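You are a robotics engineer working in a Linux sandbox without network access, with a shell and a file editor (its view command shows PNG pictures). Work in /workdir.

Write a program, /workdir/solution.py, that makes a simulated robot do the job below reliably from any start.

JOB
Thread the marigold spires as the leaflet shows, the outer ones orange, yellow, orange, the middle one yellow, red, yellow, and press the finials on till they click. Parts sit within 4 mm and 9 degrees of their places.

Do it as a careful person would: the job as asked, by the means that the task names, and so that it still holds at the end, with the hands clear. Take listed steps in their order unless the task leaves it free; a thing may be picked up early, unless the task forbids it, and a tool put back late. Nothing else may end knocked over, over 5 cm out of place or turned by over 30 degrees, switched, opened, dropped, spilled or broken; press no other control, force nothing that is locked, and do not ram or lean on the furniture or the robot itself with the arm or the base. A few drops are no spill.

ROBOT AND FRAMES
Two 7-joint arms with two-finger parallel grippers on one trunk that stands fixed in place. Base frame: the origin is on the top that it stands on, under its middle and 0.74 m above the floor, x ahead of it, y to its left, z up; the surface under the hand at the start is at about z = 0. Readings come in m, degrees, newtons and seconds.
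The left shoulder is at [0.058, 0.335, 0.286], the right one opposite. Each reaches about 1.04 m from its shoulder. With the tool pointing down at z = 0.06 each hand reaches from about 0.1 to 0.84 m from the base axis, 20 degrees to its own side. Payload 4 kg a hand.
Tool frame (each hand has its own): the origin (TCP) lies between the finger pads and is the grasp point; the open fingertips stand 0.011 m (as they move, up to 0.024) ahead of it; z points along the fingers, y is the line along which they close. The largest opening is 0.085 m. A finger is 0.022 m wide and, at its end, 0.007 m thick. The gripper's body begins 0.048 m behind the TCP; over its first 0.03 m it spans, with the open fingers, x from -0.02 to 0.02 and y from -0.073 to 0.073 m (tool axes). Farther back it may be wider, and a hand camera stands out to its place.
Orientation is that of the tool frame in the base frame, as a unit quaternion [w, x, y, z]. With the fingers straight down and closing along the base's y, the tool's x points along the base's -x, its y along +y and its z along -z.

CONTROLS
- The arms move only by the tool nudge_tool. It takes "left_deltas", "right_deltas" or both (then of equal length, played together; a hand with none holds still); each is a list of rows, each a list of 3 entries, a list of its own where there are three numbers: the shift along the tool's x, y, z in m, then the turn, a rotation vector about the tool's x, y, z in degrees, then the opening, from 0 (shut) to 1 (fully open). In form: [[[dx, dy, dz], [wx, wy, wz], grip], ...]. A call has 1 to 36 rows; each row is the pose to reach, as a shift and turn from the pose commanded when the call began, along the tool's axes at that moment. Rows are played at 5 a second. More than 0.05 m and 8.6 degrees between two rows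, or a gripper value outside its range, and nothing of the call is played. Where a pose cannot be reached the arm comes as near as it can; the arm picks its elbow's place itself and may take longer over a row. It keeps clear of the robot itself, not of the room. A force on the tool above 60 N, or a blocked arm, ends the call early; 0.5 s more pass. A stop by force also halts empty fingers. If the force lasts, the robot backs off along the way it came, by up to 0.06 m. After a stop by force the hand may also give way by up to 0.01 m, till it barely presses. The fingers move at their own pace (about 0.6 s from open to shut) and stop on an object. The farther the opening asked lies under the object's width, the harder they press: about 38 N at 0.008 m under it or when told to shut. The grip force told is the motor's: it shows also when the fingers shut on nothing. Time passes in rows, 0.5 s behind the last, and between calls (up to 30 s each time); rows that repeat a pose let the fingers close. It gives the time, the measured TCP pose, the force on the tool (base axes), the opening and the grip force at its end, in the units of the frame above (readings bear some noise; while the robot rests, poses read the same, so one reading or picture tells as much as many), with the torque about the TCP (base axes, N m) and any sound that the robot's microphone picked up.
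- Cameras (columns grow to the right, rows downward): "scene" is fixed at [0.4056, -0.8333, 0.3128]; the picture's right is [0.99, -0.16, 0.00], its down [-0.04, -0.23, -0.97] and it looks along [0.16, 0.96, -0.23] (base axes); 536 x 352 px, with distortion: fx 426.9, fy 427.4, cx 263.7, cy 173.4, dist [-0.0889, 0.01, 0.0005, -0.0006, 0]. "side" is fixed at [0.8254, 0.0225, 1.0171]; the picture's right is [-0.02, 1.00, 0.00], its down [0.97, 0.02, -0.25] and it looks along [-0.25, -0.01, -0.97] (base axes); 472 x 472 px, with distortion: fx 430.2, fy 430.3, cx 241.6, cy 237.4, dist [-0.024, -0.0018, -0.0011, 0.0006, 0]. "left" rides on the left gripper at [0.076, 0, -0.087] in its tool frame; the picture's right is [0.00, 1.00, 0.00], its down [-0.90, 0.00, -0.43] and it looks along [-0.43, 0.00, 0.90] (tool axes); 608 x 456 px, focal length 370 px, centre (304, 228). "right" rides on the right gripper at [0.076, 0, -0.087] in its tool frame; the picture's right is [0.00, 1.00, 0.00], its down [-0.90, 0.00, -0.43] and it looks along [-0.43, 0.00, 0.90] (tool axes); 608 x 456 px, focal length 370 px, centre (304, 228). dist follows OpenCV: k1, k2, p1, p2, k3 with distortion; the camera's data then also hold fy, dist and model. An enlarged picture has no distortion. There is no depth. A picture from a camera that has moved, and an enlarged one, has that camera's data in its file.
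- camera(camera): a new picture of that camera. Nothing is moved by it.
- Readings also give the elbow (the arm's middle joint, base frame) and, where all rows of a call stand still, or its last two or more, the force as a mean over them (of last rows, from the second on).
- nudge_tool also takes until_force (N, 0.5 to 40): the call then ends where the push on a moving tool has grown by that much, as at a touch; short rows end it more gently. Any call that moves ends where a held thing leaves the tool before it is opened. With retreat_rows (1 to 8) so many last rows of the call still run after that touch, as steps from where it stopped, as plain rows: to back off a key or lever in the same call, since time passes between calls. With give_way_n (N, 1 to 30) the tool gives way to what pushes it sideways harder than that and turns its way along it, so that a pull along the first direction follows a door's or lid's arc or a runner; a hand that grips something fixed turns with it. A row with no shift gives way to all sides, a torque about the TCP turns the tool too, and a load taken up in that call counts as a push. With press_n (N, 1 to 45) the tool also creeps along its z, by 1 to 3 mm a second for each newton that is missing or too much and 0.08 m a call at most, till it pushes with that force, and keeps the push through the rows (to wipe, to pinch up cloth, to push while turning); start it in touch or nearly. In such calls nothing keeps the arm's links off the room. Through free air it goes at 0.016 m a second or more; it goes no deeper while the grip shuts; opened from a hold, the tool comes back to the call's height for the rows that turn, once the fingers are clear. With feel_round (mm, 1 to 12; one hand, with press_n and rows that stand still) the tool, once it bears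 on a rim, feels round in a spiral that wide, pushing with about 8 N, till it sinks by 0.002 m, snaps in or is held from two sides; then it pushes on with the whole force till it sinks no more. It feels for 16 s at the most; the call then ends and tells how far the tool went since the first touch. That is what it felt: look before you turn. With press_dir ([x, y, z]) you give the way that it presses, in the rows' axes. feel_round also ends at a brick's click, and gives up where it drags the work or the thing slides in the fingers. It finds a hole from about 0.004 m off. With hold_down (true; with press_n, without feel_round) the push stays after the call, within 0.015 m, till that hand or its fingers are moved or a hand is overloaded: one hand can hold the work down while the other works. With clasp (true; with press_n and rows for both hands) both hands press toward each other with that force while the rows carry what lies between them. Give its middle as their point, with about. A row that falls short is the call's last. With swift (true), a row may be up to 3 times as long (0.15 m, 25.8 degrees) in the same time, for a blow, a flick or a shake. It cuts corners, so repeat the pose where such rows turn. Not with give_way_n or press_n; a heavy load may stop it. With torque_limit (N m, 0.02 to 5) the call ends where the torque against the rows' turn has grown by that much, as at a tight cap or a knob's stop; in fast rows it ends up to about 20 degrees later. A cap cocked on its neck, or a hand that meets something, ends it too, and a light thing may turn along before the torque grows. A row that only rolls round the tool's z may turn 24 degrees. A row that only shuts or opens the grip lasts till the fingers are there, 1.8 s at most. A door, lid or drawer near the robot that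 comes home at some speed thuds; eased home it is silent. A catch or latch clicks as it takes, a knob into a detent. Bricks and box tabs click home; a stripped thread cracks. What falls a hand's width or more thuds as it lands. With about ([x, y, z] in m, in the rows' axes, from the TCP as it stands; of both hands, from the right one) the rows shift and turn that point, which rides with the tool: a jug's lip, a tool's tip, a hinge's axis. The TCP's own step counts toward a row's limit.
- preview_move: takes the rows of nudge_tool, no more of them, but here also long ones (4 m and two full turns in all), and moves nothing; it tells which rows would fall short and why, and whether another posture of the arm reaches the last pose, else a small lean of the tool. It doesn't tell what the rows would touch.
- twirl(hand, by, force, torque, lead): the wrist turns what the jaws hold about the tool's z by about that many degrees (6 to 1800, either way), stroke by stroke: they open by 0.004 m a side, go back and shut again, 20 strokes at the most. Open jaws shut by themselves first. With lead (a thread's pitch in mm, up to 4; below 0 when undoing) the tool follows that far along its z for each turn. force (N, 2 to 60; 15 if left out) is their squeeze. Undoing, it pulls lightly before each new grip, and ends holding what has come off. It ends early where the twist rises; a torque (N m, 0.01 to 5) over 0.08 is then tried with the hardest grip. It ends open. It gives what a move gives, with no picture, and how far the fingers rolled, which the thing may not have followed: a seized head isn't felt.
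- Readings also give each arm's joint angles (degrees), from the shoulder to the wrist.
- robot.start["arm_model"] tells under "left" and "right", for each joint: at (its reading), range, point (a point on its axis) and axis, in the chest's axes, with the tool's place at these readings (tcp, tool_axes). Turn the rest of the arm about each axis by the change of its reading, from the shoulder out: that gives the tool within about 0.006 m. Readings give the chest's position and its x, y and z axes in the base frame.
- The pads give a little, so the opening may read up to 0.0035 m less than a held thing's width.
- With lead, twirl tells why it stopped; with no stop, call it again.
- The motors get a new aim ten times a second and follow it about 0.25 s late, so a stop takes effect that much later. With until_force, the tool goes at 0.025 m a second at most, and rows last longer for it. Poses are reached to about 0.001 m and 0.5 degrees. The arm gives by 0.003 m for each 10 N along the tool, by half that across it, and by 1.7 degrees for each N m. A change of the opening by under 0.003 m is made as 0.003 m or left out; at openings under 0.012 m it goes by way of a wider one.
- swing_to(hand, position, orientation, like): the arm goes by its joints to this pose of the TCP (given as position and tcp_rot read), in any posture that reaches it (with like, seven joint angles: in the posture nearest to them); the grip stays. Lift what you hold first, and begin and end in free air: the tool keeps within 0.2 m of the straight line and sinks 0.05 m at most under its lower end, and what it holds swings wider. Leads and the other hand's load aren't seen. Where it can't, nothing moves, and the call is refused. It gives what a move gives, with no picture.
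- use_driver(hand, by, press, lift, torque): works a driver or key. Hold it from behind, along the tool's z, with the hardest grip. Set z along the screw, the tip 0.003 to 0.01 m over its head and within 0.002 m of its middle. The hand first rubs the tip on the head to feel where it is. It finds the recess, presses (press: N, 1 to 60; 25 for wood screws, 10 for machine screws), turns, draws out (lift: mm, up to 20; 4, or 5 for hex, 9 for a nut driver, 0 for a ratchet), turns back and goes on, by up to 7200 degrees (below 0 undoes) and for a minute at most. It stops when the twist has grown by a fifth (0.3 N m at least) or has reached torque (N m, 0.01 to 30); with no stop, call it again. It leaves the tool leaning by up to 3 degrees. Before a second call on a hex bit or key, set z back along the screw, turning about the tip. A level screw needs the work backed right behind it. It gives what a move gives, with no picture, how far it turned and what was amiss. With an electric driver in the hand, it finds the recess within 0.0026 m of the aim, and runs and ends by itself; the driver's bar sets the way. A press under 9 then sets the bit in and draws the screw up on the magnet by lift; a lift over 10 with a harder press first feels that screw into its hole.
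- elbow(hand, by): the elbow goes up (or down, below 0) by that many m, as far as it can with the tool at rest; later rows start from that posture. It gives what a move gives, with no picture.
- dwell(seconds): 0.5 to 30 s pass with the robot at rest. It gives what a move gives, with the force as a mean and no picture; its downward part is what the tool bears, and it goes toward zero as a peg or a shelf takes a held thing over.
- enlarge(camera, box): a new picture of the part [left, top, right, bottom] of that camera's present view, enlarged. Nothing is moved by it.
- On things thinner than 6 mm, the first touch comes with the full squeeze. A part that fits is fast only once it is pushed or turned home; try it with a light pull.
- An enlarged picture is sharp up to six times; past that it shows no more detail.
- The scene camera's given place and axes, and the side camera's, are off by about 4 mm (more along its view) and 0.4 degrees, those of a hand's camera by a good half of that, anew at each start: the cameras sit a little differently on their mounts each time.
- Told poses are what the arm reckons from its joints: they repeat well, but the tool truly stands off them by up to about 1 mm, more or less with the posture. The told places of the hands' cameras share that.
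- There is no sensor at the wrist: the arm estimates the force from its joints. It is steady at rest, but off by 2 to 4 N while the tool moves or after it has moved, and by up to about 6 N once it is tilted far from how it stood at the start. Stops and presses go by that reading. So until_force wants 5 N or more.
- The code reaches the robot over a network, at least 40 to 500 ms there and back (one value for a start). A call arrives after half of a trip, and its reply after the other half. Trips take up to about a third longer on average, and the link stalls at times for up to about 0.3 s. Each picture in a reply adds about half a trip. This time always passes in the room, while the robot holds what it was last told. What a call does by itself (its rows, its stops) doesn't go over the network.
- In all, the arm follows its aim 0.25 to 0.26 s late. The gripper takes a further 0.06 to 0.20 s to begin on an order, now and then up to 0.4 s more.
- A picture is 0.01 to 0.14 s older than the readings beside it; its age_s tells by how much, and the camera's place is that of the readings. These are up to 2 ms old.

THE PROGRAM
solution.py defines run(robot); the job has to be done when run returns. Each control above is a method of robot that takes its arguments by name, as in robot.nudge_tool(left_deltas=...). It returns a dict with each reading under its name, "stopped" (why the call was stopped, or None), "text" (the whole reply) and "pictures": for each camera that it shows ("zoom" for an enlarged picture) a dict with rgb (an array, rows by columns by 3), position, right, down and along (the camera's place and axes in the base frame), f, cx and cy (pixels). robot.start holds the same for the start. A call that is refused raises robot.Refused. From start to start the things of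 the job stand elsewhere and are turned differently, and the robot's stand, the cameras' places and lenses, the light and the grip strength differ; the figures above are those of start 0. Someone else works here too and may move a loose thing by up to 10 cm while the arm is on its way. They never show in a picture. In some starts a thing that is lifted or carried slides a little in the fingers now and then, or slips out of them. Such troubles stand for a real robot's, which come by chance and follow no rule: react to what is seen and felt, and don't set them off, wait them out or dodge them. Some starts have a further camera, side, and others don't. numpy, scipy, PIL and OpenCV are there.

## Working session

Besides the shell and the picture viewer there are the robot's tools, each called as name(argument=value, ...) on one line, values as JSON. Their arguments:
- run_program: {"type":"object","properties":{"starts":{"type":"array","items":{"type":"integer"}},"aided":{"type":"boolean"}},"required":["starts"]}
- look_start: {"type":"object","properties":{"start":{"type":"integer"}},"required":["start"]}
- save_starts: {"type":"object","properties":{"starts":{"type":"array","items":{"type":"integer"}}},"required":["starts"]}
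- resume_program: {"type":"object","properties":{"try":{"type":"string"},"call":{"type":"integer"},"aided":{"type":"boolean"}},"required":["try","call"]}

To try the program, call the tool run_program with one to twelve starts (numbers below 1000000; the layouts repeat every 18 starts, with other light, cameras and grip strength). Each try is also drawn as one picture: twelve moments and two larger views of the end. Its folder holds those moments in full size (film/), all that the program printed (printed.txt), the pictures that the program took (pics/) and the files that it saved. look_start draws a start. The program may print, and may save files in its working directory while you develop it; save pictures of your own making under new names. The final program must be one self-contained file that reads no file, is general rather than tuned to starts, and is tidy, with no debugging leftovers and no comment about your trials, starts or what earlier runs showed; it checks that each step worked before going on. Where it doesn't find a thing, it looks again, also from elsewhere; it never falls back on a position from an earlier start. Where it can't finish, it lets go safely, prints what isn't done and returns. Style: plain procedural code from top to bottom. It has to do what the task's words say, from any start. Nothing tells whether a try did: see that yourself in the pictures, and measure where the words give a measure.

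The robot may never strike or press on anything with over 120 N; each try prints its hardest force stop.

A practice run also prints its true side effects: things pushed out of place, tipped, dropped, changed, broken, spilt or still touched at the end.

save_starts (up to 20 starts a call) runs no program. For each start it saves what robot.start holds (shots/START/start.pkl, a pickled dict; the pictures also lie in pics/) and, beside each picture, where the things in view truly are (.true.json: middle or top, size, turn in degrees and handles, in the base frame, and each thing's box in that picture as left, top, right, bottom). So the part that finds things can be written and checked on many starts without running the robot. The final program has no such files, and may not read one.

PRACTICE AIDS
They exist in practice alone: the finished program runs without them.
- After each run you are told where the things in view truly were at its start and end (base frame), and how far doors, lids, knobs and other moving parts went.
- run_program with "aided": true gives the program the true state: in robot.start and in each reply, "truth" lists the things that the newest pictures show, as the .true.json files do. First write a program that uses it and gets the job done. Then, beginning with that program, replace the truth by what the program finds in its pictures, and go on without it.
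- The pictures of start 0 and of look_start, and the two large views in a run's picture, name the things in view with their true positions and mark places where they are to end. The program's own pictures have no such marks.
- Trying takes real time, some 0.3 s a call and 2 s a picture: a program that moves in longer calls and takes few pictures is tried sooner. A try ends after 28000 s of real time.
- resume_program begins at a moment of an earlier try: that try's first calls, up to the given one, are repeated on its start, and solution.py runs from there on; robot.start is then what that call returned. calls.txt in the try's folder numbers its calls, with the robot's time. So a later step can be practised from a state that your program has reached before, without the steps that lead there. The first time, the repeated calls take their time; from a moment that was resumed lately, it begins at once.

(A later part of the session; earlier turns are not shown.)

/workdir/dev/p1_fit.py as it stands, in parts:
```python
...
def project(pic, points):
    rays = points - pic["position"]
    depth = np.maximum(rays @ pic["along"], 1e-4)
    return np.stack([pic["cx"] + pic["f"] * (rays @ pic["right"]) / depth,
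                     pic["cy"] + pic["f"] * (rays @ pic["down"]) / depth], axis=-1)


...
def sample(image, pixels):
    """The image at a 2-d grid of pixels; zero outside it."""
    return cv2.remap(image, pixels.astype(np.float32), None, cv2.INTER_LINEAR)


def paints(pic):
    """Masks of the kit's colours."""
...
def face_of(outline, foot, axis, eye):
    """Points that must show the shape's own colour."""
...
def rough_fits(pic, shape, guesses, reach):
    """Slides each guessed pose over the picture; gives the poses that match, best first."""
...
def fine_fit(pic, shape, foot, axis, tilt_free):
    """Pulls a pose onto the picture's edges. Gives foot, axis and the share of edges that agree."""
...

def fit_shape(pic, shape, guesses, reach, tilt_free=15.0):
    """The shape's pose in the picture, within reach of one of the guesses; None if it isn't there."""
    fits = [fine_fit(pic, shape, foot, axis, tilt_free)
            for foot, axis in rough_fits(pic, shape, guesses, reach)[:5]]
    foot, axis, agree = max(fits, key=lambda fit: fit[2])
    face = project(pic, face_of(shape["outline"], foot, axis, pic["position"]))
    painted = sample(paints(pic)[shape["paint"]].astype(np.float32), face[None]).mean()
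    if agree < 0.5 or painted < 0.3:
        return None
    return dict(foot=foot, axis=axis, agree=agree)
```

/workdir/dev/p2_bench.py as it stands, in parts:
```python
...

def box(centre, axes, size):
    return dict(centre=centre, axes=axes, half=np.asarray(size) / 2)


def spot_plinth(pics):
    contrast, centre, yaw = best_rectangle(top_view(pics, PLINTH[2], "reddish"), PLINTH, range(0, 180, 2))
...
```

```bash
cd /workdir/dev; cat > p0_head.py <<'E'
"""Thread three marigold spires as the leaflet shows and press their finials on.

The hand cameras survey the bench. Each part is then measured from close by, picked up,
measured again in the fingers, and lowered over its rod, which is sighted from two sides
just before. Lengths are in metres and angles in degrees. A tool pose is
(position, rotation matrix); a part's pose is its foot, the lower mouth of its bore, and
its axis, the direction from there to its top.
"""
import itertools
from types import SimpleNamespace

import cv2
import numpy as np
from scipy.spatial.transform import Rotation

UP = np.array([0.0, 0.0, 1.0])
HANDS = ("left", "right")

# The leaflet's steps, rod by rod.
LAYERS = (("leaf", "leaf", "leaf"),
          ("orange", "yellow", "orange"),
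          ("yellow", "red", "yellow"),
          ("orange", "yellow", "orange"),
          ("finial", "finial", "finial"))

# The kit. An outline lists (radius, height) along the edges that show in a picture. The pads take a part
# at the height grip_at, with the fingertips up to bite beyond it; slants are the angles between the
# fingers and the part's axis with which it can go onto a rod.
MAT = np.array([0.24, 0.24, 0.008])
PLINTH = np.array([0.25, 0.085, 0.028])
LEAFLET = np.array([0.42, 0.297])
LEAFLET_LEAN = 30.0
ROD_PITCH = 0.08
ROD_TIP = 0.150
MARIGOLD = dict(height=0.032, radius=0.0225, paint="green", outline=np.array([[5.75, 32], [2.97, 32]]) / 1000,
                grip_at=0.016, bite=0.011, least_bite=0.004, open=0.75, shut=0.43, slants=(0, 12, -12, 24, -24))
SHAPES = dict(
    orange=MARIGOLD, yellow=MARIGOLD, red=MARIGOLD,
    leaf=dict(height=0.016, radius=0.0275, paint="green", outline=np.array([[11, 16], [2.94, 16]]) / 1000,
              grip_at=0.006, bite=0.004, least_bite=0.0, open=0.86, shut=0.56, slants=(0, 12, -12, 24, -24)),
    finial=dict(height=0.042, radius=0.011, paint="brass",
                outline=np.array([[9.4, 0], [9.4, 12.05], [5.9, 15], [10.87, 22], [10.45, 26.75], [3.9, 35],
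                                  [1.45, 42]]) / 1000,
                grip_at=0.0235, bite=0.009, least_bite=0.004, open=0.42, shut=0.1, slants=(48, 60, 36, 72, 84)),
    rod=dict(paint="brass", outline=np.array([[2, -30], [2, -3], [0.8, 0]]) / 1000))

# The robot.
SIDES = dict(left=np.array([1, 1, 1]), right=np.array([1, -1, 1]))
SHOULDER = np.array([0.06, 0.335, 0.286])
UPPER_ARM, FOREARM, WRIST_TO_TCP = 0.4208, 0.3144, 0.3095
ELBOW_UP = [0, 30, 0, 90, 0, 60, 0]
FULL_OPENING = 0.085

# The left hand's places (x, y, z, lean) for the survey; the right hand mirrors them. The first is its rest.
SURVEY = ((0.40, 0.46, 0.40, 0), (0.36, 0.22, 0.39, -5), (0.49, 0.13, 0.40, 0), (0.53, 0.36, 0.40, 0),
          (0.62, 0.13, 0.39, -25), (0.66, 0.27, 0.37, -45), (0.62, 0.42, 0.39, -25))
CELL = 0.0025


class Stuck(Exception):
    """The job cannot go on."""


def log(*words):  # dev
    with open("log.txt", "a") as file:  # dev
        print(*[np.round(w, 4).tolist() if isinstance(w, (float, np.ndarray, np.floating)) else w for w in words], file=file)  # dev


# ---------------------------------------------------------------- geometry

def unit(v):
    return v / np.maximum(np.linalg.norm(v, axis=-1, keepdims=True), 1e-12)


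def dot(a, b):
    return np.sum(a * b, axis=-1)


def angle(a, b):
    return np.degrees(np.arccos(np.clip(dot(unit(a), unit(b)), -1, 1)))


def turn(axis, degrees):
    return Rotation.from_rotvec(np.multiply.outer(np.radians(degrees), unit(axis))).as_matrix()


def turn_between(first, second):
    """The angle between orientations."""
    return np.degrees(Rotation.from_matrix(np.swapaxes(first, -1, -2) @ second).magnitude())


def align(a, b):
    """The smallest rotation that takes direction a to direction b."""
    return turn(np.cross(a, b) + 1e-9 * across(a)[0], angle(a, b))


def heading(degrees, from_up=90.0):
    """The direction of that azimuth which stands from_up degrees off the vertical."""
    return turn(UP, degrees) @ turn(np.array([0.0, 1, 0]), from_up) @ UP


def azimuth(direction):
    return np.degrees(np.arctan2(direction[1], direction[0]))


def across(axis):
    """Two unit vectors square to the axis and to each other."""
    first = unit(np.cross(axis, np.eye(3)[np.argmin(np.abs(axis))]))
    return first, np.cross(axis, first)


def pointing_down(yaw, lean=0.0):
    """Tool axes with the fingers down, the camera facing yaw, and the camera's side lowered by lean."""
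    return turn(UP, yaw) @ turn(np.array([0.0, -1, 0]), lean) @ np.diag([-1.0, 1, -1])


def middle(part):
    return part["foot"] + part["axis"] * SHAPES[part["kind"]]["height"] / 2


def in_tool(part, pose):
    return dict(part, foot=(part["foot"] - pose[0]) @ pose[1], axis=part["axis"] @ pose[1])


def in_base(part, pose):
    return dict(part, foot=pose[0] + pose[1] @ part["foot"], axis=pose[1] @ part["axis"])


def shifted(pose, shift):
    return pose[0] + shift, pose[1]


def box(centre, axes, size):
    return dict(centre=centre, axes=axes, half=np.asarray(size) / 2)


E
python3 - <<'E'
s=open('p1_fit.py').read()
i=s.index('def fit_shape(')
s=s[:i]+'''def fit_shape(pic, shape, guesses, reach, tilt_free):
    """The shape's pose in the picture, within reach of one of the guesses; None if it isn't there.

    A ring tilted the other way about the line of sight looks the same, so the first guess settles near ties.
    """
    fits = [fine_fit(pic, shape, foot, axis, tilt_free)
            for foot, axis in rough_fits(pic, shape, guesses, reach)[:5]]
    foot, axis, agree = max(fits, key=lambda fit: fit[2] - 0.003 * min(angle(fit[1], guesses[0][1]), 45))
    face = project(pic, face_of(shape["outline"], foot, axis, pic["position"]))
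    painted = sample(paints(pic)[shape["paint"]].astype(np.float32), face[None]).mean()
    log("   fit", foot, axis, "agree %.2f painted %.2f" % (agree, painted))  # dev
    if agree < 0.45 or painted < 0.3:
        return None
    return dict(foot=foot, axis=axis)


'''
open('p1_fit.py','w').write(s)
s=open('p2_bench.py').read()
s=s.replace('''def box(centre, axes, size):
    return dict(centre=centre, axes=axes, half=np.asarray(size) / 2)


''','')
import re
s=re.sub(r"print\(('\w+ %.2f'%contrast,centre,yaw)\)",r"log(\1)  # dev",s)
open('p2_bench.py','w').write(s)
E
cat > p3_plan.py <<'E'
# ---------------------------------------------------------------- room for the hand, reach of the arm

def fingertip(opening):
    """How far the fingertips stand ahead of the TCP."""
    return np.interp(opening, [0.25, 0.36, 0.56, 0.76, 1], [0.0237, 0.0234, 0.0211, 0.0174, 0.0108])


def finger_corners(opening):
    return np.array([[x, side * (opening * FULL_OPENING / 2 + y), fingertip(opening)]
                     for x in (-0.011, 0, 0.011) for y in (0, 0.007) for side in (-1, 1)])


def hand_balls(opening):
    """Balls (x, y, z, radius) in tool axes that cover the fingers, the hand, its camera and the wrist."""
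    gap, tip = opening * FULL_OPENING / 2, fingertip(opening)
    half = [(x, gap + 0.0035, tip - back, 0.004) for x in (-0.0075, 0.0075) for back in (0.0035, 0.014, 0.026)]
    half += [(0, gap + 0.004, tip - 0.022, 0.011), (0, gap + 0.008, tip - 0.042, 0.014),
             (0, gap + 0.019, tip - 0.06, 0.015), (0, 0.052, -0.066 - 0.02 * opening, 0.017),
             (0, 0.018, -0.068, 0.022), (0.055, 0.025, -0.147, 0.028)]
    centre = [(0.076, 0, -0.087, 0.025), (0.05, 0, -0.1, 0.02), (-0.035, 0, -0.09, 0.025), (0, 0, -0.11, 0.042)]
    centre += [(0, 0, -back, 0.048) for back in (0.15, 0.19, 0.23, 0.27, 0.31)]
    return np.concatenate([half, np.multiply(half, [1, -1, 1, 1]), centre])


def box_distance(points, block):
    beyond = np.abs((points - block["centre"]) @ block["axes"]) - block["half"]
    return np.linalg.norm(np.maximum(beyond, 0), axis=-1) + np.minimum(beyond.max(axis=-1), 0)


def cylinder_distance(points, foot, axis, radius, height):
    along = (points - foot) @ axis
    sideways = np.linalg.norm(points - foot - along[..., None] * axis, axis=-1) - radius
    endways = np.abs(along - height / 2) - height / 2
    return np.hypot(np.maximum(sideways, 0), np.maximum(endways, 0)) + np.minimum(np.maximum(sideways, endways), 0)


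def floor_at(job, points):
    """The height of what lies under the points: bench, mat or plinth."""
    height = np.zeros(points.shape[:-1])
    for slab in job.mats + [job.plinth]:
        over = (np.abs((points - slab["centre"]) @ slab["axes"]) < slab["half"] + 0.003)[..., :2].all(axis=-1)
        height = np.maximum(height, over * 2 * slab["half"][2])
    return height


def stack_top(rod):
    return PLINTH[2] + sum(SHAPES[kind]["height"] for kind in rod["parts"])


def cylinders(job, ignore):
    """The loose parts, the spires and the robot's own posts as (foot, axis, radius, height)."""
    found = [(SHOULDER * side * [1, 1, 0], UP, 0.06, 0.33) for side in SIDES.values()]
    found.append((np.zeros(3), UP, 0.05, 1.0))
    for part in job.parts:
        shape = SHAPES[part["kind"]]
        if part is not ignore:
            radius = shape["radius"] if part.get("measured") else max(shape["radius"] + 0.002, 0.022)
            found.append((part["foot"], part["axis"], radius, shape["height"]))
    for rod in job.rods:
        if rod is not ignore:
            base = rod["tip"] * [1, 1, 0]
            found.append((base, UP, 0.0275, min(stack_top(rod), 0.14)))
            found.append((base, UP, 0.012, 0.184) if "finial" in rod["parts"] else (base, UP, 0.005, ROD_TIP))
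    return found


def arm_posture(hand, places, rotations):
    """With the elbow up: how much of its range the arm uses (1 is all of it), its elbows and its wrists."""
    fingers, shoulder = rotations[:, :, 2], SHOULDER * SIDES[hand]
    wrists = places - WRIST_TO_TCP * fingers
    span, outward = np.linalg.norm(wrists - shoulder, axis=1), unit(wrists - shoulder)
    hinge = unit(np.cross(UP, outward))
    along = np.minimum((UPPER_ARM ** 2 - FOREARM ** 2 + span ** 2) / (2 * span), UPPER_ARM)[:, None]
    elbows = shoulder + along * outward + np.sqrt(UPPER_ARM ** 2 - along ** 2) * np.cross(outward, hinge)
    wrist_hinge = unit(np.cross(wrists - elbows, fingers))
    uses = [np.abs(span - 0.495) / 0.232, angle(wrists - elbows, fingers) / 113,
            angle(hinge, wrist_hinge) / 135, angle(-rotations[:, :, 1], wrist_hinge) / 163]
    return np.max(uses, axis=0), elbows, wrists


def room_and_strain(job, hand, poses, opening, ignore=None, held=None):
    """For each pose: the least distance of hand, forearm and load from anything, and the arm's use of its range."""
    places, rotations = (np.array(column) for column in zip(*poses))
    strain, elbows, wrists = arm_posture(hand, places, rotations)
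    balls = hand_balls(opening)
    if held is not None:
        balls = np.vstack([balls, [*middle(held), 0.024]])
    forearm = wrists[:, None] + np.array([0.2, 0.4, 0.6])[:, None] * (elbows - wrists)[:, None]
    points = np.concatenate([places[:, None] + np.einsum("nij,bj->nbi", rotations, balls[:, :3]), forearm], axis=1)
    radii = np.concatenate([balls[:, 3], [0.05] * 3])
    behind_fingers = np.concatenate([balls[:, 2] < -0.03, [True] * 3])
    distances = [np.where(behind_fingers, points[..., 2] - MAT[2], 1), box_distance(points, job.plinth),
                 box_distance(points, job.leaflet) - 0.012]
    distances += [cylinder_distance(points, *cylinder) for cylinder in cylinders(job, ignore)]
    return (np.min(distances, axis=0) - radii).min(axis=1), strain


def awkwardness(job, hand, poses, opening, ignore=None):
    """A cost for each pose that grows as room or range run short, and is infinite where they are used up."""
    room, strain = room_and_strain(job, hand, poses, opening, ignore)
    cost = 4 * np.clip(1 - room / 0.025, 0, 1) ** 2 + 3 * np.clip(strain / 0.25 - 3, 0, 1) ** 2
    return np.where((room > 0.002) & (strain < 1), cost, np.inf)


# ---------------------------------------------------------------- choosing grasps and ways

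def grasp_poses(job, part, rotations):
    """For each orientation the deepest grasp whose fingertips clear the floor, and its bite (-1 for none)."""
    shape = SHAPES[part["kind"]]
    closed = 2 * shape["radius"] / FULL_OPENING
    corners = np.concatenate([finger_corners(shape["open"]), finger_corners(closed)])
    bites = np.arange(shape["bite"], shape["least_bite"] - 0.0031, -0.0005)
    toward_low_corner = 0.008 * rotations[:, 2, :1] * rotations[:, :, 0]
    places = ((part["foot"] + shape["grip_at"] * part["axis"] + toward_low_corner)[:, None]
              + (bites - fingertip(closed))[:, None] * rotations[:, None, :, 2])
    tips = places[:, :, None] + np.einsum("nij,cj->nci", rotations, corners)[:, None]
    clear = (tips[..., 2] > floor_at(job, tips) + 0.0015).all(axis=2)
    deepest = clear.argmax(axis=1)
    poses = list(zip(places[np.arange(len(places)), deepest], rotations))
    return poses, np.where(clear.any(axis=1), bites[deepest], -1)


def backed_off(pose, distance=0.05):
    return shifted(pose, -distance * pose[1][:, 2])


def holding_at(held, rotation, foot, axis=UP):
    """The tool pose next to that orientation which puts the held part at this foot and axis."""
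    rotation = align(rotation @ held["axis"], axis) @ rotation
    return foot - rotation @ held["foot"], rotation


def rod_poses(held, rod, rotation):
    """The poses at a rod: two from which it is sighted, one just over its tip and one to let go in."""
    over = holding_at(held, rotation, rod["tip"] + 0.007 * UP)
    rise, aside = (0.01, 0.025) if held["kind"] == "finial" else (0.028, 0.05)
    looks = [shifted(over, rise * UP + side * aside * over[1][:, 1]) for side in (1, -1)]
    sink = min(ROD_TIP + 0.005 - stack_top(rod), over[0][2] - (ROD_TIP - 0.042))
    return looks + [over, shifted(over, -sink * UP)]


def placings(job, hand, held, rod):
    """The orientations in which this hand can put the held part on the rod, as (cost, orientation), best first."""
    rotations = pointing_down(np.arange(0, 360, 12))
    poses = [pose for rotation in rotations for pose in rod_poses(held, rod, rotation)]
    costs = awkwardness(job, hand, poses, SHAPES[held["kind"]]["open"], rod).reshape(-1, 4).max(axis=1)
    return [(costs[i], poses[4 * i][1]) for i in np.argsort(costs) if np.isfinite(costs[i])]


def grasps(job, part, rod):
    """The ways to take the part, best first. One that isn't direct only serves to lay the part down anew."""
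    shape = SHAPES[part["kind"]]
    frame = align(UP, part["axis"])
    found = []
    for slant in range(-60, 181, 12):
        rotations = frame @ pointing_down(azimuth(part["axis"]) + np.arange(0, 360, 7.5), slant)
        rotations = rotations[rotations[:, 2, 2] < -0.6]
        if len(rotations) == 0:
            continue
        poses, bites = grasp_poses(job, part, rotations)
        stages = [stage for pose in poses for stage in (pose, backed_off(pose), shifted(pose, 0.04 * UP))]
        for hand in HANDS:
            costs = awkwardness(job, hand, stages, shape["open"], part).reshape(-1, 3).max(axis=1)
            costs += 400 * (shape["bite"] - bites) + 8 * np.abs(rotations[:, 2, 1]) + 2 * (hand != job.hand)
            costs += turn_between(job.aim[hand][1], rotations) / 150
            for failed in part.get("failed", []):
                costs += 20 * (turn_between(failed, rotations) < 20)
            usable = np.flatnonzero(np.isfinite(costs) & (bites > -1))
            onward = []
            if len(usable) and slant in shape["slants"]:
                onward = placings(job, hand, in_tool(part, poses[usable[0]]), rod)
            for i in usable:
                direct = bool(onward) and bites[i] > shape["least_bite"] - 0.0001
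                extra = onward[0][0] + shape["slants"].index(slant) if direct else 16 + 8 * rotations[i, 2, 2] + 8
                found.append(dict(cost=costs[i] + extra, hand=hand, pose=poses[i], direct=direct, slant=slant))
    return sorted(found, key=lambda grasp: grasp["cost"])


def sweep(start, goal, windings=0, step=0.047):
    """Poses from start to goal along a line, turning about the vertical and tilting evenly."""
    spin = (azimuth(goal[1][:, 1]) - azimuth(start[1][:, 1]) + 180) % 360 - 180 + 360 * windings
    tilt = Rotation.from_matrix(turn(UP, -spin) @ goal[1] @ start[1].T).as_rotvec()
    count = max(np.linalg.norm(goal[0] - start[0]) / step, (abs(spin) + np.degrees(np.linalg.norm(tilt))) / 8.3)
    shares = np.linspace(0, 1, int(count) + 2)[1:]
    rotations = turn(UP, spin * shares) @ Rotation.from_rotvec(shares[:, None] * tilt).as_matrix() @ start[1]
    return list(zip(start[0] + shares[:, None] * (goal[0] - start[0]), rotations))


def routes(job, hand, goal, ignore):
    """Yields free ways to the goal, lowest first: up, across and down, if need be by way of a roomy place."""
    start, opening = job.aim[hand], job.grip[hand]
    held = job.held if hand == job.hand else None
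    ends_room, ends_strain = room_and_strain(job, hand, [start, goal], opening, ignore, held)
    roomy = np.array([0.5, 0.25, 0.36]) * SIDES[hand], pointing_down(180)
    for detour, height in itertools.product((False, True), (0, 0.1, 0.16, 0.22, 0.28, 0.34, 0.4)):
        first, last = (shifted(pose, max(height - pose[0][2], 0) * UP) for pose in (start, goal))
        if height and first[0][2] == start[0][2] and last[0][2] == goal[0][2]:
            continue
        for windings in itertools.product((0, 1, -1), repeat=1 + detour):
            stops = [first, roomy, last] if detour else [first, last]
            crossing = list(zip(stops, stops[1:], windings))
            poses = [first] + [pose for leg in crossing for pose in sweep(*leg, step=0.02)]
            poses = sweep(start, first, step=0.02) + sweep(last, goal, step=0.02) + poses, len(poses)
            places, rotations = (np.array(column) for column in zip(*poses[0]))
            if arm_posture(hand, places, rotations)[0].max() > max(1.02, ends_strain.max() + 0.02):
                continue
            room = room_and_strain(job, hand, poses[0], opening, ignore, held)[0]
            if room.min() < min(ends_room.min() - 0.002, 0.004):
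                continue
            if room[-poses[1]:].min() > min(room[-poses[1]], room[-1], 0.022) - 0.002:
                legs = [(start, first, 0)] + crossing + [(last, goal, 0)]
                yield [pose for leg in legs if leg[0][0][2] != leg[1][0][2] or leg in crossing
                       for pose in sweep(*leg) + [leg[1]]]


E
```

```text
(no output)
```

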